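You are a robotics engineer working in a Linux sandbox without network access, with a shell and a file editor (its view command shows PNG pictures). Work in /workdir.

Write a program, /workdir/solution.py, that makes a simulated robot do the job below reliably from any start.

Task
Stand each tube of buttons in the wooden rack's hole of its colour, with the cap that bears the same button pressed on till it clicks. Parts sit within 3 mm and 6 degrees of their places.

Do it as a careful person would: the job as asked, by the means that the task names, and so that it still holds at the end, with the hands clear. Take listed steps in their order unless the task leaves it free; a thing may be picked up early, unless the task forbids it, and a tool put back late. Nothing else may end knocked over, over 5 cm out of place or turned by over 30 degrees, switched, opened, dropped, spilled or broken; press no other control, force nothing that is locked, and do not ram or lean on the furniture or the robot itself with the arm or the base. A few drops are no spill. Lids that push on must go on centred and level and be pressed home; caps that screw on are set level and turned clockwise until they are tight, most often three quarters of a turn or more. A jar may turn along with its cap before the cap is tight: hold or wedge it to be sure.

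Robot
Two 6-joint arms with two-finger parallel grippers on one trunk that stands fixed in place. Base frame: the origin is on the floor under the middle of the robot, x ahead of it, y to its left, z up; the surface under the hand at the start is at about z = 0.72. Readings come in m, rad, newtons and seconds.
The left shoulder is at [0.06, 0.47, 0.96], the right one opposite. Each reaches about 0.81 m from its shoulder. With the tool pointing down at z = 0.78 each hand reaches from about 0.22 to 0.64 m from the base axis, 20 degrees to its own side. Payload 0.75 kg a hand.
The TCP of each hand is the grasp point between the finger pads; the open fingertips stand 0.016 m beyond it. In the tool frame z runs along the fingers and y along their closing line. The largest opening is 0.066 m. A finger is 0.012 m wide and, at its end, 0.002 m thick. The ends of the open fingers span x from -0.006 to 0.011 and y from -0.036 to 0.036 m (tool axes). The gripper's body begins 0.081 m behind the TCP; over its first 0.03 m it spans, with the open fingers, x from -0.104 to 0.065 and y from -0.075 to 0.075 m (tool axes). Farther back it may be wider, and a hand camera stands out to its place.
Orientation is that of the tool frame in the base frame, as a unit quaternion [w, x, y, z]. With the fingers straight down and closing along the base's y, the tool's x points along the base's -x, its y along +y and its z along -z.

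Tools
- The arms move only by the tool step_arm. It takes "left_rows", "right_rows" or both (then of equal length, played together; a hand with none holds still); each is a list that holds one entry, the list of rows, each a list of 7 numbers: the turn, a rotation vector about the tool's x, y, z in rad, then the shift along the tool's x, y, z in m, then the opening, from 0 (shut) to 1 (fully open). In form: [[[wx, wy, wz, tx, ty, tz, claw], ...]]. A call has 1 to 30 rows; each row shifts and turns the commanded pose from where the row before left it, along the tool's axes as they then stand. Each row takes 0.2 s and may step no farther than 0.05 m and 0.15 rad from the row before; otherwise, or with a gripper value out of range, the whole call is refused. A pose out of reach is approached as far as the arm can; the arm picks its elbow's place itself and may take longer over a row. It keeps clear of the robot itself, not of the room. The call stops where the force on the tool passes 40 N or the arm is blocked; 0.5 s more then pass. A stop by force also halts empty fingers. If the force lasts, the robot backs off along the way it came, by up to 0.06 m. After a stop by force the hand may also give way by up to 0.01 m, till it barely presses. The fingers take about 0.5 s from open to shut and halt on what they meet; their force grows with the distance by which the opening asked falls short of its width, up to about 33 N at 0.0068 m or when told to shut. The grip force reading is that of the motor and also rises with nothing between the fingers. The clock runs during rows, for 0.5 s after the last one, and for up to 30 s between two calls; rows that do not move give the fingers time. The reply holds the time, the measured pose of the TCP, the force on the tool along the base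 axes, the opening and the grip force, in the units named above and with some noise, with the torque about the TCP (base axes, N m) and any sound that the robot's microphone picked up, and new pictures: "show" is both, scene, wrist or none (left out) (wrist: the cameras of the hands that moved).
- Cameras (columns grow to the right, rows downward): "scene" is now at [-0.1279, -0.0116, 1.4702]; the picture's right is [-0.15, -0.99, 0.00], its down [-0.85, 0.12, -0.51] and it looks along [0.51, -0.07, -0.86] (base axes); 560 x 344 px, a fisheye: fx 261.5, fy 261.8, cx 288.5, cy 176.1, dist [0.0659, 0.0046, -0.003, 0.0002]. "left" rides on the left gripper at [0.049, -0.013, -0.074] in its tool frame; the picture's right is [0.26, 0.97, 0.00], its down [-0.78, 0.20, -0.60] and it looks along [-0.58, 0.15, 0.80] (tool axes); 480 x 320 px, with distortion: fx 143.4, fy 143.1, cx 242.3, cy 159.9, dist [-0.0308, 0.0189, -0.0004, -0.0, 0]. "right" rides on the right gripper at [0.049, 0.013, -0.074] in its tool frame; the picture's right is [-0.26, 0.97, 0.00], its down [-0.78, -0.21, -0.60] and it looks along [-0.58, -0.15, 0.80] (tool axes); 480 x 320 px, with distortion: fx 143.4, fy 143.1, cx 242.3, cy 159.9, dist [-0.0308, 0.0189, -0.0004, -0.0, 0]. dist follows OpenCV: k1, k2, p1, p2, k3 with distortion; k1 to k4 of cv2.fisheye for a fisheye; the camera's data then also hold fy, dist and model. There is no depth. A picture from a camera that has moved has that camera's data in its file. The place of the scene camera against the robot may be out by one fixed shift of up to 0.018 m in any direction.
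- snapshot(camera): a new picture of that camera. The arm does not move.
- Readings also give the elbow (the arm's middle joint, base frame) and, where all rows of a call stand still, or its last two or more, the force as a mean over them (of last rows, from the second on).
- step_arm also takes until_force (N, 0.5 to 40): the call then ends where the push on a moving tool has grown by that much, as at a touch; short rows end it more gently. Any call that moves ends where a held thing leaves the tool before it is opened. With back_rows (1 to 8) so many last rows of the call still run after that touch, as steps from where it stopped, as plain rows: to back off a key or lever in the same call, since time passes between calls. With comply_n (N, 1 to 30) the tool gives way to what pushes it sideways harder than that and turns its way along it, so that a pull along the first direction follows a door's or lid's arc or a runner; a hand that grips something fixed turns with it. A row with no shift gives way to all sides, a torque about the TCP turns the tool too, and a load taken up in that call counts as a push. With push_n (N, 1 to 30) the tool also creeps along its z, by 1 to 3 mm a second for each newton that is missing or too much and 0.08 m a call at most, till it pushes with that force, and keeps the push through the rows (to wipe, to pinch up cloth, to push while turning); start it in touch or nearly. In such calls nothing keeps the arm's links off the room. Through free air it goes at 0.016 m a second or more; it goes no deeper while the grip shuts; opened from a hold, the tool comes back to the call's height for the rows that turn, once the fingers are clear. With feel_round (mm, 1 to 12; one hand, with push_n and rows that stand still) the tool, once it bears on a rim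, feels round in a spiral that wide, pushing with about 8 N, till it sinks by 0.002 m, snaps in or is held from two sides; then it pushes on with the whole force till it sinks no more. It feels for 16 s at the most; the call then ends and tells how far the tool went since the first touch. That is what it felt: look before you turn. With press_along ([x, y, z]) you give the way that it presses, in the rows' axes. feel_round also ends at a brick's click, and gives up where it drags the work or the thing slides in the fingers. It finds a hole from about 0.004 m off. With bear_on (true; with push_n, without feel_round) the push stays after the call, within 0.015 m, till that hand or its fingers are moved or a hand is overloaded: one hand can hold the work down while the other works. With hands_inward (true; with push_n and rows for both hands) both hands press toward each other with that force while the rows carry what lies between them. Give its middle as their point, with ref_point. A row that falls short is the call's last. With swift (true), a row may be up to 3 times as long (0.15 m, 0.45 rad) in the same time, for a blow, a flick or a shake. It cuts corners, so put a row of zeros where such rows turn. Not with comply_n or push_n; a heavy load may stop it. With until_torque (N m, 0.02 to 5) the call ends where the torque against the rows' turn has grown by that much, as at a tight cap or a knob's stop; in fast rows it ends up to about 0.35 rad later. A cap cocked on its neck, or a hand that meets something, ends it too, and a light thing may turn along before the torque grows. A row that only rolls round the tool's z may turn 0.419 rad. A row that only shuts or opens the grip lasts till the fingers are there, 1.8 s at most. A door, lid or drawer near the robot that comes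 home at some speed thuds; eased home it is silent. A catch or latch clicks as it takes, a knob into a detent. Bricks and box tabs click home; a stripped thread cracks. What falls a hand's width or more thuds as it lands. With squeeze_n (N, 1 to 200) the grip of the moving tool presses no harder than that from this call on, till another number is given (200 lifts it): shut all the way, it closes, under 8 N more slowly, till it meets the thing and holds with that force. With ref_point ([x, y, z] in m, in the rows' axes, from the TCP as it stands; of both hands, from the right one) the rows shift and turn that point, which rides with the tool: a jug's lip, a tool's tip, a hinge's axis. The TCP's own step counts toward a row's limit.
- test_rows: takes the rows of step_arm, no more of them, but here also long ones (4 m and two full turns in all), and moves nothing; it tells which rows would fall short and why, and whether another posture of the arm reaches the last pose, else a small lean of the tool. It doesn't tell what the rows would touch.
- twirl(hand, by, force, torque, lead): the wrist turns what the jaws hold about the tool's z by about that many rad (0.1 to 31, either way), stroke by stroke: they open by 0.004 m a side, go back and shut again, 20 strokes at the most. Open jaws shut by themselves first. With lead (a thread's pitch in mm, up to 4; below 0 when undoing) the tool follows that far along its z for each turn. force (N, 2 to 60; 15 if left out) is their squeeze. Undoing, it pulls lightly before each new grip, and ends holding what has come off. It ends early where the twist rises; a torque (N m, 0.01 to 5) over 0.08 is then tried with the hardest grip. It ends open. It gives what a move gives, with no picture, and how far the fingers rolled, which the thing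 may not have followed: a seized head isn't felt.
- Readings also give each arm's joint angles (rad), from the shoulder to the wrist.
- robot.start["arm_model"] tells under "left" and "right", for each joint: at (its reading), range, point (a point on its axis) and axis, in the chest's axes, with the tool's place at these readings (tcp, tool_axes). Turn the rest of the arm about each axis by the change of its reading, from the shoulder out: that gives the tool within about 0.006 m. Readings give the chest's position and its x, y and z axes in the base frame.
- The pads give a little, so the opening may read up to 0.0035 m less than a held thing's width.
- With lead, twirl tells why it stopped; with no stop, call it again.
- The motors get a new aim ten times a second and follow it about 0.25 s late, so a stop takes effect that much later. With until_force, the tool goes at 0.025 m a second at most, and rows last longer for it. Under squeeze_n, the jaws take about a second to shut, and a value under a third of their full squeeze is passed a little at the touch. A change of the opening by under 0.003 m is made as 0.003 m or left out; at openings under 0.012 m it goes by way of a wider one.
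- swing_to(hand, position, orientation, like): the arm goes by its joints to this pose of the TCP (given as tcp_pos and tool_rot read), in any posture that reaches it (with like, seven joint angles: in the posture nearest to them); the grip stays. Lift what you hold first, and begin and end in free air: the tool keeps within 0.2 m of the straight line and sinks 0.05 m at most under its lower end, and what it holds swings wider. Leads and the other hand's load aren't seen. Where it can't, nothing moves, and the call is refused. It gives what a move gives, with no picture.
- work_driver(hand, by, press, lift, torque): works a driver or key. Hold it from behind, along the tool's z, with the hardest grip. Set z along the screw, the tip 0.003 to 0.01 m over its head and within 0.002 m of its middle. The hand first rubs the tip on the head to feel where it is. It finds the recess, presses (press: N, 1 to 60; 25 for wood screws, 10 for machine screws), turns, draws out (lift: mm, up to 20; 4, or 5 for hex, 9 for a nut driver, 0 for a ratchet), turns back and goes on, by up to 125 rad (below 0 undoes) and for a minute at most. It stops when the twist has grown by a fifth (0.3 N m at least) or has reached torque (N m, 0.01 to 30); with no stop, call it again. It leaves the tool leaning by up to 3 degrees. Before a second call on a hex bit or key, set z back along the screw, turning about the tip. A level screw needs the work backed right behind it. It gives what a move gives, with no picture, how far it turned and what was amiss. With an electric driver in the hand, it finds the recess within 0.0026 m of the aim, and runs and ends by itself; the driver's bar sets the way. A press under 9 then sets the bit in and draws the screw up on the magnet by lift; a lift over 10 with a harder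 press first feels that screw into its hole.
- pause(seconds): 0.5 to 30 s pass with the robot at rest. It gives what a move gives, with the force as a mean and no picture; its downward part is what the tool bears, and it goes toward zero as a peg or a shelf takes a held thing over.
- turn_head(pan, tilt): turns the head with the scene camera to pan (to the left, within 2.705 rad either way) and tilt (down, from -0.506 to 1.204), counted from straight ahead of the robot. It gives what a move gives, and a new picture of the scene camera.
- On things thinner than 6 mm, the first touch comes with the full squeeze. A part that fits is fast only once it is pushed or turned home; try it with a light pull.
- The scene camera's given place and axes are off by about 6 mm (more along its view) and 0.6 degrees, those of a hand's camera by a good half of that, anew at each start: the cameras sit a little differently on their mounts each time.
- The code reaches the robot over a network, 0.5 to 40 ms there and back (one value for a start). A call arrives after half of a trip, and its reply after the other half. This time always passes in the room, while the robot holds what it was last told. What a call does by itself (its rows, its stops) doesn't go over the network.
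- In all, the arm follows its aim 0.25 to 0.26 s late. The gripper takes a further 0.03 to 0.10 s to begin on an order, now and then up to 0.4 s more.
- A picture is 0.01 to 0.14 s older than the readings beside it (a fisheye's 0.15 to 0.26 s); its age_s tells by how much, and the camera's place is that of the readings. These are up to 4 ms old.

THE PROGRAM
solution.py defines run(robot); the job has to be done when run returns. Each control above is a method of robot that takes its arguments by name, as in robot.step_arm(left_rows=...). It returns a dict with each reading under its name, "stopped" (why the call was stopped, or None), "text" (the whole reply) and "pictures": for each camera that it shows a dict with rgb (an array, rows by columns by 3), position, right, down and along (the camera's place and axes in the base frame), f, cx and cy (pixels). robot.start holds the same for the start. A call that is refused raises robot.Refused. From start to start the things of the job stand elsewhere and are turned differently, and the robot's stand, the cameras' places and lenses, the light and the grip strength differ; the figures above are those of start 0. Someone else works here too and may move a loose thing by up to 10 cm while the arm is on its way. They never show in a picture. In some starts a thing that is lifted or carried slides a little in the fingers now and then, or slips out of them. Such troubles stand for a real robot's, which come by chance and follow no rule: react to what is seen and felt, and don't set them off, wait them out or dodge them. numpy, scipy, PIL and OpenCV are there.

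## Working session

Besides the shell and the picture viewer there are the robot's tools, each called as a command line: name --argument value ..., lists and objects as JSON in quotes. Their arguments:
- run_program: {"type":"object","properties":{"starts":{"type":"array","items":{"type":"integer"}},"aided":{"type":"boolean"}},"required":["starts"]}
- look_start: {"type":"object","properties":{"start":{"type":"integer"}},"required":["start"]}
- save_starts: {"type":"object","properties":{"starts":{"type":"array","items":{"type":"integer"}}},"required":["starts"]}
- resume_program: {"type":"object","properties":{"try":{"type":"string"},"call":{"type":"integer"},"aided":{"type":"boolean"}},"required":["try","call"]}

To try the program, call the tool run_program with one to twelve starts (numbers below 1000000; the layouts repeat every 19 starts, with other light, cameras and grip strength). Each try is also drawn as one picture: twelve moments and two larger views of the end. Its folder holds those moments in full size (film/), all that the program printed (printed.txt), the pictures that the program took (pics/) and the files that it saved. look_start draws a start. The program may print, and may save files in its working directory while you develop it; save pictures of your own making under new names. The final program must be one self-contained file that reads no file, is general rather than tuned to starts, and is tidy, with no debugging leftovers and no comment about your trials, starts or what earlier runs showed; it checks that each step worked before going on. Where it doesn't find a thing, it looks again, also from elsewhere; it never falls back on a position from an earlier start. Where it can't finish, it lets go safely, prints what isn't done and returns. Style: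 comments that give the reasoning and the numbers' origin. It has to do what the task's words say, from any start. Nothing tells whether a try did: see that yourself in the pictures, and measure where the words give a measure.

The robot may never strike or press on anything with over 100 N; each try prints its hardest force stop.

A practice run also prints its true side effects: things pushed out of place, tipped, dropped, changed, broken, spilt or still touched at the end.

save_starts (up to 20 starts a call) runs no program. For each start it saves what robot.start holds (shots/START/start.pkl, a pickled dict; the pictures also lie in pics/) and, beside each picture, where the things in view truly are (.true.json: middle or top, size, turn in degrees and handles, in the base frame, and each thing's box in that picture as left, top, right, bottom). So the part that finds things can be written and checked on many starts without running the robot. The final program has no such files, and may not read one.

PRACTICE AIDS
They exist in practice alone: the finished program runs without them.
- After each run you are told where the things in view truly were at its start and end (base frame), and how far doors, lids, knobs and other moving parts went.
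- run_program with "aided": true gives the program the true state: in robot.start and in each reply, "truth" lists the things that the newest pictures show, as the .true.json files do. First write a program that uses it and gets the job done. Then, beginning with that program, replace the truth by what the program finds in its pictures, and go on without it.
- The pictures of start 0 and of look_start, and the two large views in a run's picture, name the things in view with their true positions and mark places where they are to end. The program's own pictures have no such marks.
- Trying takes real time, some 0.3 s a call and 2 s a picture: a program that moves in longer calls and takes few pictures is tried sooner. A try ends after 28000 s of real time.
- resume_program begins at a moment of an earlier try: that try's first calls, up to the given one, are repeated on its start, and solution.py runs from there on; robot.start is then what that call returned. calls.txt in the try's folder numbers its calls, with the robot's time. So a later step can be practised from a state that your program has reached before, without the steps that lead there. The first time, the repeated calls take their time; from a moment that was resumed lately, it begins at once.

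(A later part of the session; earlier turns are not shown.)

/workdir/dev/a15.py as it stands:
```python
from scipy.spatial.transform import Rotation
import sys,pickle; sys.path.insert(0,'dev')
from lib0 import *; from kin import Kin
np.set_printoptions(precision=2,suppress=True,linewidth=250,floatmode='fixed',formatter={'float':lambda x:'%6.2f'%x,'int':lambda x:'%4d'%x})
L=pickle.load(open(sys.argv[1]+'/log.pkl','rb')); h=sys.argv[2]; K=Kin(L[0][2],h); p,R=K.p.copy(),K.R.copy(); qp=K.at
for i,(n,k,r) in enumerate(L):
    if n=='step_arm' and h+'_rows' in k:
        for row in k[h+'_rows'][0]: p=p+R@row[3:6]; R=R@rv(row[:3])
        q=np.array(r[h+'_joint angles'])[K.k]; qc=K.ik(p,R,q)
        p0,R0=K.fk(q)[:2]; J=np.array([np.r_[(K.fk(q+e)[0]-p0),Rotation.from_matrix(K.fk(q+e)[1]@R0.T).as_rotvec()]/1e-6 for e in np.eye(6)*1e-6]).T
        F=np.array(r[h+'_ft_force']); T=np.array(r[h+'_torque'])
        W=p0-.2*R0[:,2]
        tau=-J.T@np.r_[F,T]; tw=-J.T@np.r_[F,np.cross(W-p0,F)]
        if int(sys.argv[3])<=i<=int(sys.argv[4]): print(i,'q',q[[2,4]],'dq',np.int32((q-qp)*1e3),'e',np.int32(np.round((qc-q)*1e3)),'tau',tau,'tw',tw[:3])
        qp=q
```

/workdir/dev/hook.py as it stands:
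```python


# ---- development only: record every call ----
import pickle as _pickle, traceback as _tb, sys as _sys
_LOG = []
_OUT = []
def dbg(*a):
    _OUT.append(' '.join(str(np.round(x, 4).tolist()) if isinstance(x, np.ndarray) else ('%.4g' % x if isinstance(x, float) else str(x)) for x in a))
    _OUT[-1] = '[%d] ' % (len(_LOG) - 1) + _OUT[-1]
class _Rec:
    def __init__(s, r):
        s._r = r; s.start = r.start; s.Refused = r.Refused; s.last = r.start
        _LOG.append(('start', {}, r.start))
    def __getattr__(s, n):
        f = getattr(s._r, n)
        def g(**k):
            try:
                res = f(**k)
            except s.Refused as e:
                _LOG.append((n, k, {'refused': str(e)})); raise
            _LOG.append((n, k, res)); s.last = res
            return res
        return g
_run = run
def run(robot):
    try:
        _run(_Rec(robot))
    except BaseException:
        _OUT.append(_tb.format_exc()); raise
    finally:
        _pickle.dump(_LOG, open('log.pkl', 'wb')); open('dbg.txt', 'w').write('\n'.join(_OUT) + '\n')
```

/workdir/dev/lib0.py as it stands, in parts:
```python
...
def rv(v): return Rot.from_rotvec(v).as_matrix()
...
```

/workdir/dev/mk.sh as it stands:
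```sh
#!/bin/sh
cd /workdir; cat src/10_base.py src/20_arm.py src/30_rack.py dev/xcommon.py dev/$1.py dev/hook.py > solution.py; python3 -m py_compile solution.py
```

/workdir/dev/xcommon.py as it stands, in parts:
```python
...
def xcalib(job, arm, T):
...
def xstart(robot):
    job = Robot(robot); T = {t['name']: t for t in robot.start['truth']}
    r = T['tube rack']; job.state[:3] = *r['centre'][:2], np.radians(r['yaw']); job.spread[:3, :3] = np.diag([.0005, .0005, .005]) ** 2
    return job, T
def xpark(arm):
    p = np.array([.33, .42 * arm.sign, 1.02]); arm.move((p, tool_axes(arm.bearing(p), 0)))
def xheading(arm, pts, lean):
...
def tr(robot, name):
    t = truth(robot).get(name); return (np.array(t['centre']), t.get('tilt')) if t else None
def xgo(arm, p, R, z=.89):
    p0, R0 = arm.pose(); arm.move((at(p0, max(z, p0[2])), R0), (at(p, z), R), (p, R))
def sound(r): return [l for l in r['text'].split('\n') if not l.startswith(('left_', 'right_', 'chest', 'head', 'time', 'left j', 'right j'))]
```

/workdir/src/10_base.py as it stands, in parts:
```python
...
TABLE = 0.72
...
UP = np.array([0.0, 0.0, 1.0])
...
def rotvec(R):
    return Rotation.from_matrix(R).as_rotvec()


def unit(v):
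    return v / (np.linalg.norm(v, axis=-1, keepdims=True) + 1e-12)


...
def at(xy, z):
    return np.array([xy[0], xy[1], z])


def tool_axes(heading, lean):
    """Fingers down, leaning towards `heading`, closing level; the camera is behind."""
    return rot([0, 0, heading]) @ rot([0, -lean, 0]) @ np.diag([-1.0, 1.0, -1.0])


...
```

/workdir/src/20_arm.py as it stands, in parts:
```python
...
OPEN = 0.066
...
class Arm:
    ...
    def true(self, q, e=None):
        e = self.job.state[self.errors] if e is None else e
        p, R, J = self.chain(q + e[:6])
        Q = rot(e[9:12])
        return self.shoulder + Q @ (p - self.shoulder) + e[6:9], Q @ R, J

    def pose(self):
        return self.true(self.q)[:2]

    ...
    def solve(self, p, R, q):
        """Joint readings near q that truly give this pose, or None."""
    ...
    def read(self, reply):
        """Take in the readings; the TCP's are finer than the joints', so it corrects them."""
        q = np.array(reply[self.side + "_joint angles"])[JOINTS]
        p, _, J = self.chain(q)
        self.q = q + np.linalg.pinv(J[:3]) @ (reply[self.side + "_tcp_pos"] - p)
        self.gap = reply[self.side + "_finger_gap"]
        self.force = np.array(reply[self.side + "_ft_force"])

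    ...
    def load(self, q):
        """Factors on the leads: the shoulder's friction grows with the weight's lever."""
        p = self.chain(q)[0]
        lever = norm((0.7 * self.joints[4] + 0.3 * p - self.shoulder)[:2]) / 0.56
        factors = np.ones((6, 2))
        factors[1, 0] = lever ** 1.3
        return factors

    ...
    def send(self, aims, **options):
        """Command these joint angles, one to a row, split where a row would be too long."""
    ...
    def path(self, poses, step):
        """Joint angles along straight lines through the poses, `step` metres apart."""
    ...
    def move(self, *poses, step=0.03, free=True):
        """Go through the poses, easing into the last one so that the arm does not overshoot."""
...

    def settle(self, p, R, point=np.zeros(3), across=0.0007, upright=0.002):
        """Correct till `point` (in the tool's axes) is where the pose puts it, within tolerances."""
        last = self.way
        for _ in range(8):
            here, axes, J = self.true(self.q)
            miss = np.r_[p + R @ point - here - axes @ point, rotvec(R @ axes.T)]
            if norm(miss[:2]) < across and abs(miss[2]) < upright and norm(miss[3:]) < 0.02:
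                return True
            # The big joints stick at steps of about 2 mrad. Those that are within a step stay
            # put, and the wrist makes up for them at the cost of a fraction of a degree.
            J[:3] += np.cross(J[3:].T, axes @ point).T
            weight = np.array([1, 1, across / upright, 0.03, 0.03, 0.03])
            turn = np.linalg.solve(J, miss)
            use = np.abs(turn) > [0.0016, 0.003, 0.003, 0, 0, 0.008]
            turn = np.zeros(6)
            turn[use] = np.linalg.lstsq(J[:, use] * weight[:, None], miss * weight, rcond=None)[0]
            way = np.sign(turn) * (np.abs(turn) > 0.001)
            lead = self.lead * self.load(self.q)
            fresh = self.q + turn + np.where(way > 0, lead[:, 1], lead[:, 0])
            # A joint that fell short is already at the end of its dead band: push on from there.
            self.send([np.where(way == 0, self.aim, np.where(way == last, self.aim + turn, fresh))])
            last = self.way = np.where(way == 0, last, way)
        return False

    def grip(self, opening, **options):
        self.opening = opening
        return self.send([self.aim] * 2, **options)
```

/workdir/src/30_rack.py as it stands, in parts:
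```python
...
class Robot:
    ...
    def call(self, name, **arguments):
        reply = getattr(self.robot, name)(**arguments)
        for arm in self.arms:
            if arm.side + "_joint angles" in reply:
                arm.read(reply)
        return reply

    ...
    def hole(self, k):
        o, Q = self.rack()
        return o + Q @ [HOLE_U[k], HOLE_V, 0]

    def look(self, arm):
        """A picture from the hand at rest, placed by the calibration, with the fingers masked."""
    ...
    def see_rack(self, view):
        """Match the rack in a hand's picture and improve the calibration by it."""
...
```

```bash
cd /workdir; python3 dev/a15.py runs/008_start0 left 2 90 | sed 's/q \[[^]]*\] dq/dq/; s/tau \[[^]]*\]//'
```

```text
2 dq [-129  345 -316    1 -441 -750] e [  -3   13  -16    2    0   -4]  tw [ -0.34   3.20  -1.37]
3 dq [   0   26   49    1  -75   -1] e [  -1   13    4   -7   -3    1]  tw [ -0.37   2.57   2.02]
4 dq [   0    0    0   -1    0    0] e [  -1   13    4   -6   -3    1]  tw [  0.30   1.94   0.53]
5 dq [   0    2    0    0    0    0] e [  -1   11    4   -6   -3    1]  tw [  0.02   2.03   0.59]
6 dq [   0    0    0    0    0    0] e [  -1   11    4   -6   -3    1]  tw [ -0.16   1.72   0.35]
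7 dq [   0    0    2    0    0    0] e [  -1   11    2   -6   -3    1]  tw [ -0.30   1.47   0.26]
8 dq [   0    0    0    0    0    0] e [  -1   11    2   -6   -3    1]  tw [ -0.42   2.09   0.55]
9 dq [   0    0    0    0    0    0] e [  -1   11    2   -6   -3    1]  tw [  0.05   2.01   0.54]
10 dq [   0    0    0    0    0    0] e [  -1   11    2   -6   -3    1]  tw [ -0.41   2.10   0.54]
11 dq [   0    0    0    0    0    0] e [  -1   11    2   -6   -3    1]  tw [ -0.14   1.75   0.28]
12 dq [   0    1    0    0    0    0] e [  -1   10    2   -6   -3    1]  tw [  0.07   2.04   0.40]
13 dq [   0    0    0    0    0    0] e [  -1   10    2   -6   -3    1]  tw [ -0.08   1.87   0.32]
14 dq [   0    0    0    0    0    0] e [  -1   10    2   -6   -3    1]  tw [ -0.10   1.79   0.24]
18 dq [  -2    2    0   -2    0    0] e [   1    8    2   -4   -2    1]  tw [  0.14   2.03   1.20]
19 dq [   0    0    2    0    0    0] e [   1    8    0   -4   -1    1]  tw [  0.07   2.03   1.20]
20 dq [   0    0    0    0    0    0] e [   1    8    0   -4    0    1]  tw [  0.57   1.16   0.76]
21 dq [   0    0    0    0    0    0] e [   1    8    0   -4    1    1]  tw [ -0.27   1.61   0.91]
22 dq [   0    0    0    0    0    0] e [   1    8    0   -4    2    1]  tw [  0.44   1.37   1.81]
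23 dq [   0    0    3    3    5    0] e [   1    8   -3   -7   -2    1]  tw [ -0.11   1.76  -1.52]
24 dq [   0    2   -1    0    0    0] e [   1    6   -2   -7   -1    1]  tw [  0.26   1.43  -1.51]
25 dq [   0    0    0    0    2    0] e [   1    6   -2   -7   -2    1]  tw [ -0.15   1.38  -1.54]
26 dq [   0    0    0    0    0    0] e [   1    6   -2   -7   -1    1]  tw [ -0.31   1.10  -0.60]
27 dq [   0    0    0   -3    0    1] e [   1    6   -2   -4    0    0]  tw [  0.57   1.65  -1.34]
28 dq [   0    0   -2   -3    1    0] e [   1    6    0   -1    0    0]  tw [ -0.19   1.38  -0.08]
29 dq [   0    0    0   -2    2    0] e [   1    6    0    1   -1    0]  tw [  0.10   1.12  -0.16]
30 dq [   0    0    0    0    0    0] e [   1    6    0    1    0    0]  tw [ -0.47   1.59   0.55]
31 dq [   0    0    0    0    0    0] e [   1    6    0    1    1    0]  tw [  0.67   1.40   0.42]
32 dq [   2    2    0    0    0    2] e [  -1    4    0    1    0   -2]  tw [  0.41   0.93   0.15]
33 dq [   0    0    2    0    0    0] e [  -1    4   -2    1   -1   -2]  tw [  0.32   1.48   0.42]
34 dq [   0    0    0    0   -2    0] e [  -1    4   -2    1    0   -2]  tw [ -0.26   1.46   0.37]
35 dq [   0    0    0    0    0    0] e [  -1    4   -2    1   -1   -2]  tw [  0.26   1.09  -1.36]
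36 dq [   0    0   -2    0    2    0] e [  -1    4    0    1   -4   -2]  tw [  0.43   1.38  -1.16]
37 dq [   0    0    0    0    0    0] e [  -1    4    0    1   -5   -2]  tw [ -0.09   1.13  -1.13]
38 dq [   0    0    0    0    0    0] e [  -1    4    0    1   -6   -2]  tw [ -0.20   0.88  -1.09]
39 dq [   0    0    0    0    2    0] e [  -1    4    0    1   -9   -2]  tw [ -0.08   0.87  -1.84]
40 dq [   0    0   -2    3   -9   -2] e [  -1    4    2   -2   -1    0]  tw [ -0.34   0.95   0.71]
41 dq [   0    0    0    0    0    0] e [  -1    4    2   -2   -2    0]  tw [ -0.42   0.85  -0.87]
42 dq [   0    0    0    0    2    2] e [  -1    4    2   -2   -5   -2]  tw [ -0.02   1.65  -1.57]
43 dq [   0    1    0    0    0    0] e [  -1    3    2   -2   -6   -2]  tw [  0.19   1.66  -1.47]
44 dq [   0    0    0    0    0    0] e [  -1    3    2   -2   -7   -2]  tw [  0.28   1.33  -1.44]
45 dq [   0    0   -2    0    0    0] e [  -1    3    4   -2   -8   -2]  tw [  0.65   1.27  -1.33]
46 dq [   0    0    0    0    0    0] e [  -1    3    5   -2   -8   -2]  tw [ -0.30   1.11  -1.41]
47 dq [   0    0    0    0    0    0] e [  -1    3    6   -2   -8   -2]  tw [ -0.08   1.67  -0.89]
48 dq [   0    0    0    0    0    0] e [  -1    3    7   -2   -8   -2]  tw [  0.31   1.44  -0.99]
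49 dq [   0    0    0    0    0    0] e [  -1    3    8   -2   -8   -2]  tw [ -0.11   1.18   1.32]
50 dq [   0    0    0    0    0    0] e [  -1    3    9   -2   -8   -2]  tw [  0.01   1.18   1.31]
51 dq [   0    2    0    0    0    0] e [  -1    1   10   -2   -8   -2]  tw [ -0.06   1.73   1.59]
52 dq [   0    0    6    0   -4   -2] e [  -1    1    5   -2   -4    0]  tw [  0.71   1.05   2.00]
53 dq [   0    0    1    0    0    0] e [  -1    1    5   -2   -4    0]  tw [ -0.12   1.10   1.91]
54 dq [   0    0    0    0   -1    0] e [  -1    1    6   -2   -3    0]  tw [ -0.16   1.32   1.11]
55 dq [   0    0    4    0    0    0] e [  -1    1    3   -2   -3    0]  tw [  0.63   1.43   2.41]
56 dq [   0    0    0    0    0    0] e [  -1    1    4   -2   -3    0]  tw [  0.43   0.35   0.28]
57 dq [   0    0    0    0    0    0] e [  -1    1    5   -2   -3    0]  tw [ -0.17   0.60   0.37]
58 dq [   0    0    0    0    0    0] e [  -1    1    6   -2   -3    0]  tw [ -0.26   0.44   0.61]
59 dq [   0    0    2    0    0    0] e [  -1    1    4   -2   -3    0]  tw [  0.17   0.73   1.73]
60 dq [   0    0    2    0    0    0] e [   0    1    2   -2   -3    0]  tw [ -0.13   0.04   0.17]
61 dq [   0    0    0    0    0    0] e [   1    1    2   -2   -3    0]  tw [  0.18   0.06   0.23]
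62 dq [   0    0    0    0    0    2] e [   2    1    2   -2   -3   -2]  tw [  0.51   0.85   0.32]
63 dq [   0    0    0    0    0    0] e [   2    1    2   -2   -3   -2]  tw [  0.10   0.55   0.07]
64 dq [   0    0    0    0    0    0] e [   3    1    2   -2   -3   -2]  tw [  0.37   0.18  -1.20]
65 dq [   0    0    0    0    5   -3] e [   4    1    2   -2   -8    1]  tw [  0.37   0.33  -1.24]
66 dq [   0    0    0    0    0    0] e [   4    1    2   -2   -8    1]  tw [  0.23   0.71  -0.04]
67 dq [   1    0    0    0    0    0] e [   4    1    2   -2   -8    1]  tw [  0.36   0.30  -0.62]
68 dq [   0    0    0    0    2    0] e [   5    1    2   -2  -10    1]  tw [  0.69   0.88  -0.17]
69 dq [   2    0   -2    0    0    0] e [   3    1    4   -2  -10    1]  tw [  0.70   0.63  -0.45]
70 dq [   0    0    0    0    0    0] e [   3    1    4    0  -10    1]  tw [  0.60   0.34  -0.37]
71 dq [   0    0    0    0    0    0] e [   3    1    4    2  -10    1]  tw [  0.41   0.80  -0.24]
72 dq [   0    2    0    0    0    0] e [   3   -1    4    4  -10    1]  tw [ -0.17   0.51  -0.37]
73 dq [   0    0    0    5    0    0] e [   3   -1    4    1  -10    1]  tw [  0.24   0.20  -1.35]
74 dq [   0    0    0    2    0    0] e [   3   -1    4    1  -10    1]  tw [  0.38   0.56  -1.08]
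75 dq [   2    0    0    0    0    0] e [   1   -1    4    3  -10    1]  tw [ -0.06   0.50  -0.90]
76 dq [   0    0    0    7    0    0] e [   1   -1    4   -2  -10    1]  tw [  0.11   0.77   0.24]
77 dq [   0    0    0    0    1    0] e [   1   -1    4    0  -11    1]  tw [ -0.38   0.18  -1.94]
78 dq [   0    0    0    2   -5    0] e [   1   -1    5    0   -6    1]  tw [  0.36   0.39   1.39]
79 dq [   0    0    0    0    0    0] e [   1   -1    4    2   -6    1]  tw [ -0.25   0.58   1.18]
```

```bash
cd /workdir; cat > dev/a16.py <<'E'
from scipy.spatial.transform import Rotation
import sys,pickle; sys.path.insert(0,'dev')
from lib0 import *; from kin import Kin
np.set_printoptions(precision=2,suppress=True,linewidth=250,floatmode='fixed',formatter={'float':lambda x:'%7.2f'%x,'int':lambda x:'%4d'%x})
L=pickle.load(open(sys.argv[1]+'/log.pkl','rb')); h=sys.argv[2]; K=Kin(L[0][2],h); p,R=K.p.copy(),K.R.copy(); qp=K.at
D=[]
for i,(n,k,r) in enumerate(L):
    if n=='step_arm' and h+'_rows' in k:
        for row in k[h+'_rows'][0]: p=p+R@row[3:6]; R=R@rv(row[:3])
        q=np.array(r[h+'_joint angles'])[K.k]; qc=K.ik(p,R,q); p0,R0,J=K.fk(q)
        F=np.array(r[h+'_ft_force']); W=p0-.2*R0[:,2]; tw=-J.T@np.r_[F,np.cross(W-p0,F)]
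        D.append((i,p.copy(),R.copy(),q,qc,tw,J,F,np.array(r[h+'_torque'])))
pickle.dump(D,open('dev/D.pkl','wb'))
for i,p,R,q,qc,tw,J,F,T in D:
    if 14<=i<=60: print(i,p*1e3,Rotation.from_matrix(R).as_quat()*1e3,'real aim',(q[:3]+tw[:3]/[100,135,220]-D[3][3][:3])*1e3,'T',T)
E
python3 dev/a16.py runs/008_start0 left; python3 - <<'E'
import pickle
L=pickle.load(open('/workdir/runs/008_start0/log.pkl','rb')); print(L[20][1]); print(L[20][2]['text'])
E
```

```text
14 [ 549.32  121.70  890.87] [ 300.27  934.27  -57.01  183.64] real aim [  -1.03   14.29    3.10] T [  -0.10    0.01   -0.01]
18 [ 549.17  121.81  890.80] [ 300.30  934.36  -56.86  183.17] real aim [  -0.60   18.05    7.46] T [   0.07    0.22    0.01]
19 [ 549.02  121.91  890.72] [ 300.33  934.45  -56.71  182.71] real aim [  -1.34   18.07    9.45] T [   0.07    0.19    0.07]
20 [ 548.86  122.02  890.65] [ 300.36  934.55  -56.56  182.24] real aim [   3.66   11.58    7.45] T [   0.07    0.21    0.02]
21 [ 548.71  122.13  890.57] [ 300.38  934.64  -56.41  181.77] real aim [  -4.74   14.93    8.13] T [   0.02    0.19    0.02]
22 [ 548.56  122.24  890.50] [ 300.41  934.73  -56.26  181.30] real aim [   2.36   13.13   12.23] T [   0.16    0.35    0.05]
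23 [ 548.41  122.35  890.42] [ 300.44  934.82  -56.11  180.84] real aim [  -3.14   16.03    0.10] T [  -0.15   -0.34    0.00]
24 [ 548.26  122.45  890.35] [ 300.47  934.91  -55.96  180.37] real aim [   0.57   15.59   -0.85] T [  -0.13   -0.28   -0.01]
25 [ 548.11  122.56  890.27] [ 300.50  935.00  -55.81  179.90] real aim [  -3.52   15.25   -1.00] T [  -0.11   -0.27    0.01]
26 [ 547.96  122.67  890.20] [ 300.53  935.09  -55.66  179.43] real aim [  -5.07   13.16    3.29] T [   0.01   -0.13    0.03]
27 [ 547.81  122.78  890.13] [ 300.55  935.18  -55.51  178.97] real aim [   3.67   17.25   -0.08] T [  -0.22   -0.21    0.00]
28 [ 547.66  122.89  890.05] [ 300.58  935.27  -55.36  178.50] real aim [  -3.94   15.23    3.66] T [  -0.24   -0.15   -0.03]
29 [ 547.51  123.00  889.98] [ 300.61  935.36  -55.21  178.03] real aim [  -0.96   13.27    3.29] T [  -0.20   -0.14    0.01]
30 [ 547.36  123.10  889.91] [ 300.64  935.44  -55.06  177.56] real aim [  -6.73   16.74    6.49] T [  -0.01    0.09   -0.03]
31 [ 547.20  123.21  889.83] [ 300.66  935.53  -54.91  177.10] real aim [   4.74   15.37    5.89] T [  -0.02    0.09   -0.06]
32 [ 547.36  123.10  889.91] [ 300.64  935.44  -55.06  177.56] real aim [   4.09   13.87    4.69] T [   0.02    0.08   -0.03]
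33 [ 547.51  123.00  889.98] [ 300.61  935.36  -55.21  178.03] real aim [   3.17   17.95    7.91] T [  -0.01    0.07   -0.03]
34 [ 547.66  122.89  890.05] [ 300.58  935.27  -55.36  178.50] real aim [  -2.56   17.85    7.66] T [   0.00    0.06   -0.01]
35 [ 547.81  122.78  890.13] [ 300.55  935.18  -55.51  178.97] real aim [   2.64   15.07   -0.20] T [  -0.23   -0.19    0.00]
36 [ 547.96  122.67  890.20] [ 300.53  935.09  -55.66  179.43] real aim [   4.29   17.23   -1.28] T [  -0.18   -0.21   -0.03]
37 [ 548.11  122.56  890.27] [ 300.50  935.00  -55.81  179.90] real aim [  -0.90   15.41   -1.12] T [  -0.15   -0.19    0.00]
38 [ 548.26  122.45  890.35] [ 300.47  934.91  -55.96  180.37] real aim [  -2.00   13.53   -0.94] T [  -0.19   -0.18    0.00]
39 [ 548.41  122.35  890.42] [ 300.44  934.82  -56.11  180.84] real aim [  -0.83   13.41   -4.36] T [  -0.20   -0.22   -0.01]
40 [ 548.56  122.24  890.50] [ 300.41  934.73  -56.26  181.30] real aim [  -3.42   14.00    5.23] T [   0.13    0.13   -0.03]
41 [ 548.71  122.13  890.57] [ 300.38  934.64  -56.41  181.77] real aim [  -4.20   13.30   -1.94] T [  -0.19   -0.21    0.02]
42 [ 548.86  122.02  890.65] [ 300.36  934.55  -56.56  182.24] real aim [  -0.16   19.19   -5.15] T [  -0.23   -0.28   -0.02]
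43 [ 549.02  121.91  890.72] [ 300.33  934.45  -56.71  182.71] real aim [   1.85   20.28   -4.66] T [  -0.24   -0.23    0.01]
44 [ 549.17  121.81  890.80] [ 300.30  934.36  -56.86  183.17] real aim [   2.83   17.84   -4.54] T [  -0.18   -0.25   -0.02]
45 [ 549.32  121.70  890.87] [ 300.27  934.27  -57.01  183.64] real aim [   6.49   17.43   -6.03] T [  -0.18   -0.22   -0.02]
46 [ 549.10  121.85  890.51] [ 300.30  934.36  -56.86  183.17] real aim [  -2.97   16.21   -6.41] T [  -0.19   -0.22    0.02]
47 [ 548.89  122.01  890.14] [ 300.33  934.45  -56.71  182.71] real aim [  -0.84   20.40   -4.06] T [  -0.20   -0.20    0.00]
48 [ 548.67  122.16  889.78] [ 300.36  934.54  -56.56  182.24] real aim [   3.13   18.67   -4.52] T [  -0.17   -0.22    0.00]
49 [ 548.45  122.31  889.41] [ 300.39  934.63  -56.41  181.77] real aim [  -1.10   16.71    5.98] T [   0.13    0.21    0.00]
50 [ 548.24  122.47  889.05] [ 300.42  934.72  -56.27  181.30] real aim [   0.06   16.74    5.97] T [   0.15    0.29    0.02]
51 [ 548.02  122.62  888.69] [ 300.45  934.81  -56.12  180.84] real aim [  -0.56   22.82    7.24] T [   0.18    0.29   -0.01]
52 [ 547.80  122.78  888.32] [ 300.48  934.90  -55.97  180.37] real aim [   7.07   17.77   15.10] T [   0.17    0.31   -0.01]
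53 [ 547.59  122.93  887.96] [ 300.51  934.99  -55.82  179.90] real aim [  -1.23   18.12   15.68] T [   0.19    0.32    0.02]
54 [ 547.37  123.09  887.60] [ 300.54  935.08  -55.67  179.43] real aim [  -1.59   19.76   12.04] T [   0.02    0.09    0.01]
55 [ 547.15  123.24  887.24] [ 300.57  935.17  -55.52  178.96] real aim [   6.27   20.62   21.96] T [   0.21    0.32    0.00]
56 [ 546.93  123.40  886.87] [ 300.60  935.26  -55.37  178.50] real aim [   4.33   12.57   12.28] T [  -0.10   -0.09   -0.02]
57 [ 546.72  123.55  886.51] [ 300.63  935.35  -55.22  178.03] real aim [  -1.71   14.47   12.66] T [  -0.09   -0.10    0.04]
58 [ 546.50  123.71  886.15] [ 300.66  935.44  -55.07  177.56] real aim [  -2.63   13.26   13.78] T [  -0.05   -0.03   -0.02]
59 [ 546.28  123.87  885.79] [ 300.68  935.53  -54.92  177.09] real aim [   1.69   15.44   21.87] T [   0.12    0.15    0.01]
60 [ 546.04  123.52  885.79] [ 301.01  935.42  -54.99  177.07] real aim [  -1.28   10.30   16.78] T [  -0.07   -0.10   -0.01]
{'left_rows': [[[9.916341204026715e-07, 0.000999999507846235, 3.1096399353960445e-08, 0.00019981699475431764, -1.9813819987447645e-07, -2.3306902453851723e-07, 1.0]]]}
time_s: 23.7
left_tcp_pos: [0.5493, 0.1216, 0.8949]
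left_tool_rot: [0.185, 0.3, 0.934, -0.06]
left_ft_force: [1.3, 0.4, 2.4]
left_torque: [0.07, 0.21, 0.02]
left_finger_gap: 0.066
left_grip_force: 0.0
left_joint angles: [0.618, 0.677, 0.0, 1.152, 0.0, 0.922, -0.003]
left_elbow: [0.2511, 0.3342, 1.156]
right_tcp_pos: [0.3279, -0.4212, 1.0183]
right_tool_rot: [-0.002, -0.093, 0.996, 0.005]
right_ft_force: [5.0, 0.8, -1.9]
right_torque: [-0.01, -0.11, -0.02]
right_finger_gap: 0.066
right_grip_force: 0.1
right_joint angles: [0.173, -0.272, 0.0, 2.0, 0.01, 1.419, -0.016]
right_elbow: [0.037, -0.474, 1.2649]
left joints allow a turn about the tool's z of: [2.967, -2.967]
chest position: [-0.0, -0.0001, 0.9601]
chest axes: [[1.0, 0.0, 0.0], [0.0, 1.0, 0.0], [0.0, 0.0, 1.0]]
head pan, tilt: [-0.147, 1.03]
```

```bash
cd /workdir; sed -i 's/across=0.0007, upright=0.002/across=0.001, upright=0.003/; s/for _ in range(8):\r\?$/for _ in range(5):/' src/20_arm.py; cat > dev/e7.py <<'E'


KJ = np.array([100, 135, 220, 55, 55, 55.])
def xpress(job, L, robot, p, R, foot, name, H):
    fix = np.zeros(6); way = L.way.copy()
    for f in np.arange(2, 38, 3):
        here, axes, J = L.true(L.q)
        z = (here + axes @ foot)[2]
        q = L.solve(at(p, z - (R @ foot)[2] - .0005), R, L.q)
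        if f > 2: fix += .6 * (q - L.q)
        lead = L.lead * L.load(q)
        Jf = J[:3] + np.cross(J[3:].T, axes @ foot).T
        r = L.send([q + lead.mean(1) + way * (lead[:, 1] - lead[:, 0]) / 2 + fix - f * Jf[2] / KJ]); job.look(L)
        P, A = L.pose()
        dbg('press', f, (P + A @ foot - H) * 1e3, 'tilt', np.degrees(rotvec(A @ R.T)), L.force, 'fix', np.round(fix * 1e3), tr(robot, name + ' button cap'), tr(robot, name + ' button tube'), sound(r))
        if 'snap' in r['text']: break
    r = L.send([L.q + L.lead.mean(1) * 0]); P, A = L.pose(); dbg('relax', (P + A @ foot - H) * 1e3, L.force)
def xpick(job, L, T, name, lean):
    c = np.array(T[name]['centre']); cap = name.endswith('cap')
    R = xheading(L, [at(c, .89), at(c, .735 if cap else .787)], lean)
    g = at(c, .7275) - R @ [.003, 0, .011] if cap else at(c, .787)
    xgo(L, g + .04 * UP, R); L.settle(g + .04 * UP, R); job.see_rack(job.look(L))
    L.move((g, R), step=.006); dbg('settle', L.settle(g, R, upright=.0015), (L.pose()[0] - g) * 1e3)
    p, Rr = L.pose(); foot = Rr.T @ (at(c, TABLE) - p); foot[1] = 0
    L.grip(0); job.look(L); L.move((at(g, .89), R), step=.015); job.look(L)
    return foot
def run(robot):
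    job, T = xstart(robot); L, Rt = job.arms
    xpark(Rt); xcalib(job, L, T)
    for name, k, lean, offs in (('green', 2, .55, [(2, 0), (-2, 0), (0, 2.5), (3.5, 0), (-3.5, 0), (0, -4), (5, 0), (0, 0)]), ('yellow', 3, .55, [(0, 0)])):
        foot = xpick(job, L, T, name + ' button tube', lean)
        H = job.hole(k); R = xheading(L, [at(H, .89), at(H, .79)], lean)
        xgo(L, H + .025 * UP - R @ foot, R); job.see_rack(job.look(L))
        for a, b in offs:
            H = job.hole(k); d = (a * unit(at(R[:, 2], 0)) + b * R[:, 1]) * 1e-3
            p = H + d - R @ foot
            L.move((p + .016 * UP, R), step=.007); L.move((p + .005 * UP, R), step=.005); L.settle(p + .005 * UP, R, foot)
            e0 = (L.pose()[0] + L.pose()[1] @ foot - H) * 1e3
            r = L.move((p - .012 * UP, R), step=.004, free=False); job.look(L)
            dbg('off', a, b, e0, '->', (L.pose()[0] + L.pose()[1] @ foot - H) * 1e3, L.force, tr(robot, name + ' button tube'), tr(robot, 'tube rack'), sound(r))
        L.move((p - .031 * UP, R), step=.005, free=False); L.grip(.045)
        p, R = L.pose(); L.move((p + .045 * UP, R), step=.01); L.grip(OPEN); job.look(L); dbg(tr(robot, name + ' button tube'))
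    for name, k, lean, offs in (('green', 2, .55, [(2, 0), (-2, 0), (0, 3), (4, 0), (-4, 0), (0, 0)]), ('yellow', 3, .55, [(0, 2.5)])):
        foot = xpick(job, L, T, name + ' button cap', lean)
        H = at(job.hole(k), .814); R = xheading(L, [at(H, .87), at(H, .79)], lean)
        xgo(L, H + .025 * UP - R @ foot, R); job.see_rack(job.look(L))
        for a, b in offs:
            H = at(job.hole(k), .814); d = (a * unit(at(R[:, 2], 0)) + b * R[:, 1]) * 1e-3
            p = H + d - R @ foot
            L.move((p + .016 * UP, R), step=.007); L.move((p + .005 * UP, R), step=.005); L.settle(p + .005 * UP, R, foot)
            e0 = (L.pose()[0] + L.pose()[1] @ foot - H) * 1e3
            r = L.move((p - .011 * UP, R), step=.004, free=False); job.look(L)
            dbg('off', a, b, e0, '->', (L.pose()[0] + L.pose()[1] @ foot - H) * 1e3, L.force, tr(robot, name + ' button cap'), tr(robot, name + ' button tube'), sound(r))
        xpress(job, L, robot, p, R, foot, name, H)
        L.grip(.05); p, R = L.pose(); L.move((p + .045 * UP, R), step=.01); L.grip(OPEN); job.look(L); dbg(tr(robot, name + ' button cap'), tr(robot, name + ' button tube'), tr(robot, 'tube rack'))
E
dev/mk.sh e7; grep -n "range(5)" src/20_arm.py
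```

```text
156:        for _ in range(5):
```

run_program --starts '[0]' --aided true

```text
start 0: the program ran to its end; ended at 179 s after 174 calls; force stops 0; side effects: none; picture: runs/009_start0/film.png
truly, at the start (base frame, m): tube rack middle [0.555, 0.03, 0.742], turned -92.0 degrees; black button tube middle [0.357, -0.077, 0.76], turned -72.0 degrees; blue button tube middle [0.5, 0.263, 0.76], turned -12.0 degrees; green button tube middle [0.392, 0.215, 0.76], turned 117.0 degrees; yellow button tube middle [0.502, 0.369, 0.76], turned 13.0 degrees; orange button tube middle [0.404, 0.347, 0.76], turned 119.0 degrees; red button tube middle [0.384, 0.145, 0.76], turned -68.0 degrees; pink button tube middle [0.462, 0.066, 0.76], turned -122.0 degrees; black button cap middle [0.483, -0.294, 0.728], turned -72.0 degrees; blue button cap middle [0.414, -0.304, 0.728], turned 63.0 degrees; green button cap middle [0.395, 0.065, 0.728], turned -45.0 degrees; yellow button cap middle [0.433, -0.017, 0.728], turned 105.0 degrees; orange button cap middle [0.472, -0.23, 0.728], turned -162.0 degrees; red button cap middle [0.562, -0.236, 0.728], turned 6.0 degrees; pink button cap middle [0.43, -0.152, 0.728], turned 45.0 degrees; thread spool middle [0.62, -0.21, 0.741], turned -90.0 degrees
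truly, at the end (base frame, m): tube rack middle [0.555, 0.03, 0.742], turned -92.0 degrees; black button tube middle [0.357, -0.077, 0.76], turned -72.0 degrees; blue button tube middle [0.5, 0.263, 0.76], turned -12.0 degrees; green button tube middle [0.566, 0.082, 0.774], turned 151.0 degrees; yellow button tube middle [0.564, 0.03, 0.774], turned -47.0 degrees; orange button tube middle [0.404, 0.347, 0.76], turned 119.0 degrees; red button tube middle [0.384, 0.145, 0.76], turned -68.0 degrees; pink button tube middle [0.462, 0.067, 0.76], turned -122.0 degrees; black button cap middle [0.483, -0.294, 0.728], turned -72.0 degrees; blue button cap middle [0.414, -0.304, 0.728], turned 63.0 degrees; green button cap middle [0.566, 0.082, 0.812], turned -67.0 degrees; yellow button cap middle [0.564, 0.03, 0.812], turned 132.0 degrees; orange button cap middle [0.472, -0.23, 0.728], turned -162.0 degrees; red button cap middle [0.562, -0.236, 0.728], turned 6.0 degrees; pink button cap middle [0.43, -0.152, 0.728], turned 45.0 degrees; shirt button tub lid middle [0.73, 0.11, 0.759], turned -82.0 degrees
```

```bash
cd /workdir; sed 's/array//g; s/ button//g' runs/009_start0/dbg.txt | python3 -c "
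import sys,re
for l in sys.stdin: print(re.sub(r'(-?\d+\.\d{4})(?!\d)',lambda m:'%.1f'%float(m.group(1)) if abs(float(m.group(1)))>.9 or True else m.group(1),l.rstrip()))" | tail -n +6
```

```text
[9] heading cost 0.6
[14] settle True [0.104, -0.4, 0.0]
[18] heading cost 6.661e-16
[28] off 2 0 [0.9, -1.6, 5.2] -> [2.483, -2.2, -3.1] [-9.4, 6.5, 11.6] (([0.568, 0.08 , 0.802]), 2) (([0.555, 0.03 , 0.742]), 0) []
[32] off -2 0 [-2.0, 2.0, 4.7] -> [0.5, -0.391, -7.6] [-5.1, 3.4, 4.6] (([0.566, 0.081, 0.797]), 1) (([0.555, 0.03 , 0.742]), 0) []
[36] off 0 2.5 [1.4, 1.7, 4.2] -> [2.5, -1.5, -3.2] [1.9, -0.4, 11.7] (([0.568, 0.081, 0.802]), 1) (([0.555, 0.03 , 0.742]), 0) []
[40] off 3.5 0 [3.6, -2.0, 5.0] -> [6.6, -4.3, -1.0] [2.7, -0.9, 12.3] (([0.572, 0.078, 0.804]), 5) (([0.555, 0.03 , 0.742]), 0) []
[46] off -3.5 0 [-2.8, 1.5, 4.2] -> [1.2, -0.8, -2.4] [5.4, -1.7, 9.9] (([0.566, 0.082, 0.803]), 5) (([0.555, 0.03 , 0.742]), 0) []
[51] off 0 -4 [-2.0, -3.2, 4.8] -> [2.9, -3.3, -3.9] [5.9, -1.6, 8.8] (([0.568, 0.079, 0.801]), 5) (([0.555, 0.03 , 0.742]), 0) []
[56] off 5 0 [3.382, -2.5, 2.8] -> [3.949, -3.2, -12.484] [-4.2, 2.7, 4.4] (([0.569, 0.079, 0.793]), 6) (([0.555, 0.03 , 0.742]), 0) []
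[61] off 0 0 [0.758, 0.1, 5.4] -> [3.2, -2.3, -4.563] [2.9, -2.0, 6.9] (([0.568, 0.08 , 0.801]), 5) (([0.555, 0.03 , 0.742]), 0) []
[66] (([0.567, 0.081, 0.774]), 0)
[66] heading cost 0.6
[75] settle False [-0.9, -2.068, -0.8]
[79] heading cost 6.661e-16
[87] off 0 0 [0.5, 0.4, 4.7] -> [1.0, -1.8, -9.5] [7.9, -6.3, 4.6] (([0.564, 0.03 , 0.794]), 1) (([0.555, 0.03 , 0.742]), 0) []
[92] (([0.564, 0.029, 0.774]), 0)
[92] heading cost 0.6
[96] settle True [0.7, -0.7, 0.9]
[100] heading cost 6.661e-16
[106] off 2 0 [1.6, -1.5, 4.9] -> [4.0, -2.9, -1.7] [3.9, -2.1, 13.0] (([0.57 , 0.079, 0.821]), 2) (([0.567, 0.081, 0.774]), 1) []
[110] off -2 0 [-1.44, 0.9, 5.0] -> [1.3, -1.6, -0.0] [-0.8, -0.7, 10.4] (([0.567, 0.081, 0.823]), 2) (([0.568, 0.081, 0.775]), 4) []
[117] off 0 3 [1.6, 3.1, 4.9] -> [3.5, -0.4, -0.4] [-4.0, 3.2, 11.2] (([0.569, 0.082, 0.823]), 2) (([0.567, 0.08 , 0.774]), 2) []
[121] off 4 0 [2.5, -2.5, 4.9] -> [5.7, -4.541, -0.7] [4.7, -2.3, 10.9] (([0.571, 0.078, 0.822]), 2) (([0.567, 0.081, 0.774]), 2) []
[125] off -4 0 [-3.8, 2.8, 4.9] -> [-0.2, 0.5, -0.035] [-1.0, 0.3, 10.7] (([0.565, 0.083, 0.823]), 2) (([0.568, 0.081, 0.775]), 3) []
[129] off 0 0 [0.4, -0.1, 4.6] -> [1.0, -0.7, -8.8] [7.0, -4.8, 7.7] (([0.567, 0.081, 0.814]), 3) (([0.567, 0.082, 0.774]), 1) []
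[131] press 2 [1.6, -0.603, -9.1] tilt [-0.1, -0.4, 0.2] [2.5, -0.7, 8.2] fix [0.0, 0.0, 0.0, 0.0, 0.0, 0.0] (([0.567, 0.081, 0.814]), 3) (([0.567, 0.082, 0.774]), 1) []
[133] press 5 [0.2, -0.2, -9.8] tilt [0.1, -0.1, -0.2] [13.1, -10.1, 13.7] fix [-0.0, -1.0, 2.0, 5.0, 3.0, -5.0] (([0.566, 0.082, 0.813]), 3) (([0.566, 0.082, 0.774]), 0) []
[135] press 8 [0.1, -0.5, -10.0] tilt [-0.3, 0.1, -0.2] [4.1, -2.9, 17.7] fix [-1.0, -1.0, 3.0, 7.0, 2.0, -4.0] (([0.566, 0.082, 0.813]), 3) (([0.566, 0.082, 0.774]), 0) []
[137] press 11 [0.1, 0.3, -11.2] tilt [0.0, 0.1, 0.0] [12.8, -9.2, 21.5] fix [0.0, -1.0, 3.0, -1.0, 3.0, 3.0] (([0.566, 0.083, 0.812]), 0) (([0.566, 0.082, 0.774]), 1) ['heard: snap']
[138] relax [-0.3, 0.5, -10.3] [-13.8, 9.7, 0.0]
[142] (([0.566, 0.082, 0.812]), 0) (([0.566, 0.082, 0.774]), 0) (([0.555, 0.03 , 0.742]), 0)
[142] heading cost 0.3
[151] settle True [0.6, -0.5, 0.828]
[155] heading cost 6.661e-16
[161] off 0 2.5 [1.8, 2.5, 5.0] -> [3.8, -0.807, -0.526] [5.5, -5.5, 10.2] (([0.569, 0.029, 0.822]), 1) (([0.565, 0.029, 0.774]), 1) []
[163] press 2 [3.0, -0.8, -1.0] tilt [-0.8, -0.5, 0.0] [9.0, -7.0, 9.1] fix [0.0, 0.0, 0.0, 0.0, 0.0, 0.0] (([0.568, 0.028, 0.822]), 1) (([0.565, 0.029, 0.774]), 1) []
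[165] press 5 [-1.4, 2.5, -9.32] tilt [0.5, 0.7, -0.163] [2.0, -2.5, 7.7] fix [-0.0, -0.0, -2.0, -5.0, 12.0, 2.0] (([0.564, 0.031, 0.813]), 2) (([0.564, 0.031, 0.774]), 1) []
[167] press 8 [-0.2, 1.0, -10.2] tilt [0.1, 0.3, -0.191] [4.7, -5.2, 18.6] fix [-1.0, 1.0, -1.0, -7.0, 0.0, 3.0] (([0.565, 0.03 , 0.813]), 2) (([0.565, 0.03 , 0.774]), 0) []
[169] press 11 [0.5, 0.2, -11.015] tilt [-0.2, -0.0, -0.2] [6.0, -5.8, 23.4] fix [-2.0, 2.0, -0.0, -9.0, -4.0, 5.0] (([0.565, 0.03 , 0.812]), 1) (([0.565, 0.03 , 0.774]), 1) ['heard: snap']
[170] relax [0.4, 0.5, -10.2] [-15.8, 12.6, 1.1]
[174] (([0.564, 0.03 , 0.812]), 0) (([0.564, 0.03 , 0.774]), 0) (([0.555, 0.03 , 0.742]), 0)
```

```bash
cd /workdir; df -h . | tail -1; du -sh runs; python3 - <<'E'
import pickle,cv2,numpy as np,glob
L=pickle.load(open('runs/009_start0/log.pkl','rb'))
for i,(n,k,r) in enumerate(L[:8]):
    if r.get('pictures'):
        for c,p in r['pictures'].items():
            print(i,c,[ (f[-13:],np.abs(cv2.imread(f)[:,:,::-1].astype(int)-p['rgb']).max()) for f in sorted(glob.glob(f'runs/009_start0/pics/*_{c}.png'))[:4]], {a:b for a,b in p.items() if a in('age_s',)}, 'left_joint angles' in r)
print(open('runs/009_start0/calls.txt').read()[:600])
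E
cat > dev/e8.py <<'E'


def run(robot):
    job, T = xstart(robot); L, Rt = job.arms
    xpark(Rt)
    for pan, tilt in ((0.05, .95), (0.05, 1.2)):
        r = job.call('turn_head', pan=pan, tilt=tilt); dbg(np.array(r['pictures']['scene']['position']))
    for y, hd in ((.1, 0.), (.1, -1.57), (.45, 0.)):
      for x in (.08, .12, .15, .17, .19, .21, .23, .26):
        if y > .3 and x < .19: continue
        p0, R0 = L.sent; R = tool_axes(hd, 0); p = np.array([x, y, .95])
        rows = [[*rotvec(R0.T @ R).tolist(), *(R0.T @ (p - p0)).tolist(), 1]] + [[0, 0, 0, 0, 0, .01, 1]] * 23
        r = robot.test_rows(left_rows=[rows]); dbg(x, y, hd, r['text'][:330].replace('\n', ' | '))
    p = np.array([.30, .2, .95]); L.move((p, tool_axes(-1.57, .3))); job.look(L)
    p = np.array([.22, .2, .90]); L.move((p, tool_axes(-1.57, .3))); job.look(L)
E
dev/mk.sh e8
```

```text
/dev/vda        252G  1.6G   80G   2% /
180M	runs
0 scene [('000_scene.png', np.int64(0))] {'age_s': 0.227} True
0 right [('000_right.png', np.int64(0))] {'age_s': 0.031} True
0 left [('/000_left.png', np.int64(0)), ('/004_left.png', np.int64(228)), ('/006_left.png', np.int64(224)), ('/009_left.png', np.int64(220))] {'age_s': 0.026} True
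3 left [('/000_left.png', np.int64(228)), ('/004_left.png', np.int64(0)), ('/006_left.png', np.int64(198)), ('/009_left.png', np.int64(206))] {'age_s': 0.027} False
5 left [('/000_left.png', np.int64(224)), ('/004_left.png', np.int64(198)), ('/006_left.png', np.int64(0)), ('/009_left.png', np.int64(204))] {'age_s': 0.052} False
7 left [('/000_left.png', np.int64(220)), ('/004_left.png', np.int64(206)), ('/006_left.png', np.int64(204)), ('/009_left.png', np.int64(0))] {'age_s': 0.031} False
1 3.0 s step_arm
2 5.3 s step_arm
3 5.4 s snapshot
4 8.3 s step_arm
5 8.4 s snapshot
6 11.5 s step_arm
7 11.6 s snapshot
8 14.9 s step_arm
9 14.9 s snapshot
10 18.1 s step_arm
11 18.8 s step_arm
12 18.8 s snapshot
13 20.9 s step_arm
14 21.6 s step_arm
15 23.0 s step_arm
16 23.0 s snapshot
17 25.4 s step_arm
18 25.4 s snapshot
19 28.6 s step_arm
20 28.6 s snapshot
21 29.7 s step_arm
22 30.8 s step_arm
23 31.6 s step_arm
24 32.3 s step_arm
25 33.1 s step_arm
26 33.8 s step_arm
27 35.4 s step_arm
28 35.4 s snapshot
29 36.5 s step_arm
30 37.5 s step_arm
31 39.0 s step_arm
32 39.1 s snapshot
33 40.
```

run_program --starts '[10]' --aided true

```text
start 10: the program ran to its end; ended at 11 s after 27 calls; force stops 0; side effects: none; picture: runs/010_start10/film.png
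truly, at the start (base frame, m): tube rack middle [0.394, -0.096, 0.742], turned -90.0 degrees; black button tube middle [0.221, -0.076, 0.76], turned -50.0 degrees; blue button tube middle [0.254, 0.1, 0.76], turned -168.0 degrees; green button tube middle [0.253, 0.153, 0.76], turned -161.0 degrees; yellow button tube middle [0.394, 0.261, 0.76], turned -124.0 degrees; orange button tube middle [0.232, 0.257, 0.76], turned 156.0 degrees; red button tube middle [0.414, 0.184, 0.76], turned -171.0 degrees; pink button tube middle [0.48, -0.008, 0.76], turned 175.0 degrees; black button cap middle [0.458, -0.446, 0.728], turned 24.0 degrees; green button cap middle [0.243, -0.216, 0.728], turned 3.0 degrees; yellow button cap middle [0.381, -0.366, 0.728], turned -92.0 degrees; orange button cap middle [0.26, -0.155, 0.728], turned 144.0 degrees; red button cap middle [0.318, -0.383, 0.728], turned 32.0 degrees; pink button cap middle [0.29, -0.014, 0.728], turned -136.0 degrees; thread spool middle [0.47, -0.31, 0.741], turned -90.0 degrees; scale tare button middle [0.537, -0.22, 0.739], slid to -0.0 (shut 0.0, open 0.002)
truly, at the end (base frame, m): tube rack middle [0.394, -0.096, 0.742], turned -90.0 degrees; black button tube middle [0.221, -0.076, 0.76], turned -50.0 degrees; blue button tube middle [0.254, 0.1, 0.76], turned -168.0 degrees; green button tube middle [0.253, 0.153, 0.76], turned -161.0 degrees; yellow button tube middle [0.394, 0.261, 0.76], turned -124.0 degrees; orange button tube middle [0.232, 0.257, 0.76], turned 156.0 degrees; red button tube middle [0.414, 0.184, 0.76], turned -171.0 degrees; pink button tube middle [0.48, -0.008, 0.76], turned 175.0 degrees; black button cap middle [0.458, -0.446, 0.728], turned 24.0 degrees; blue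 button cap middle [0.225, 0.001, 0.728], turned -175.0 degrees; green button cap middle [0.243, -0.216, 0.728], turned 3.0 degrees; yellow button cap middle [0.381, -0.366, 0.728], turned -92.0 degrees; orange button cap middle [0.26, -0.155, 0.728], turned 144.0 degrees; red button cap middle [0.318, -0.383, 0.728], turned 32.0 degrees; pink button cap middle [0.29, -0.014, 0.728], turned -136.0 degrees; thread spool middle [0.485, -0.37, 0.741], turned -90.0 degrees
truly, parts that move: scale tare button slides from 0 (shut) to 2 (open) mm: -0 at the start, -0 to -0 on the way, -0 at the end
```

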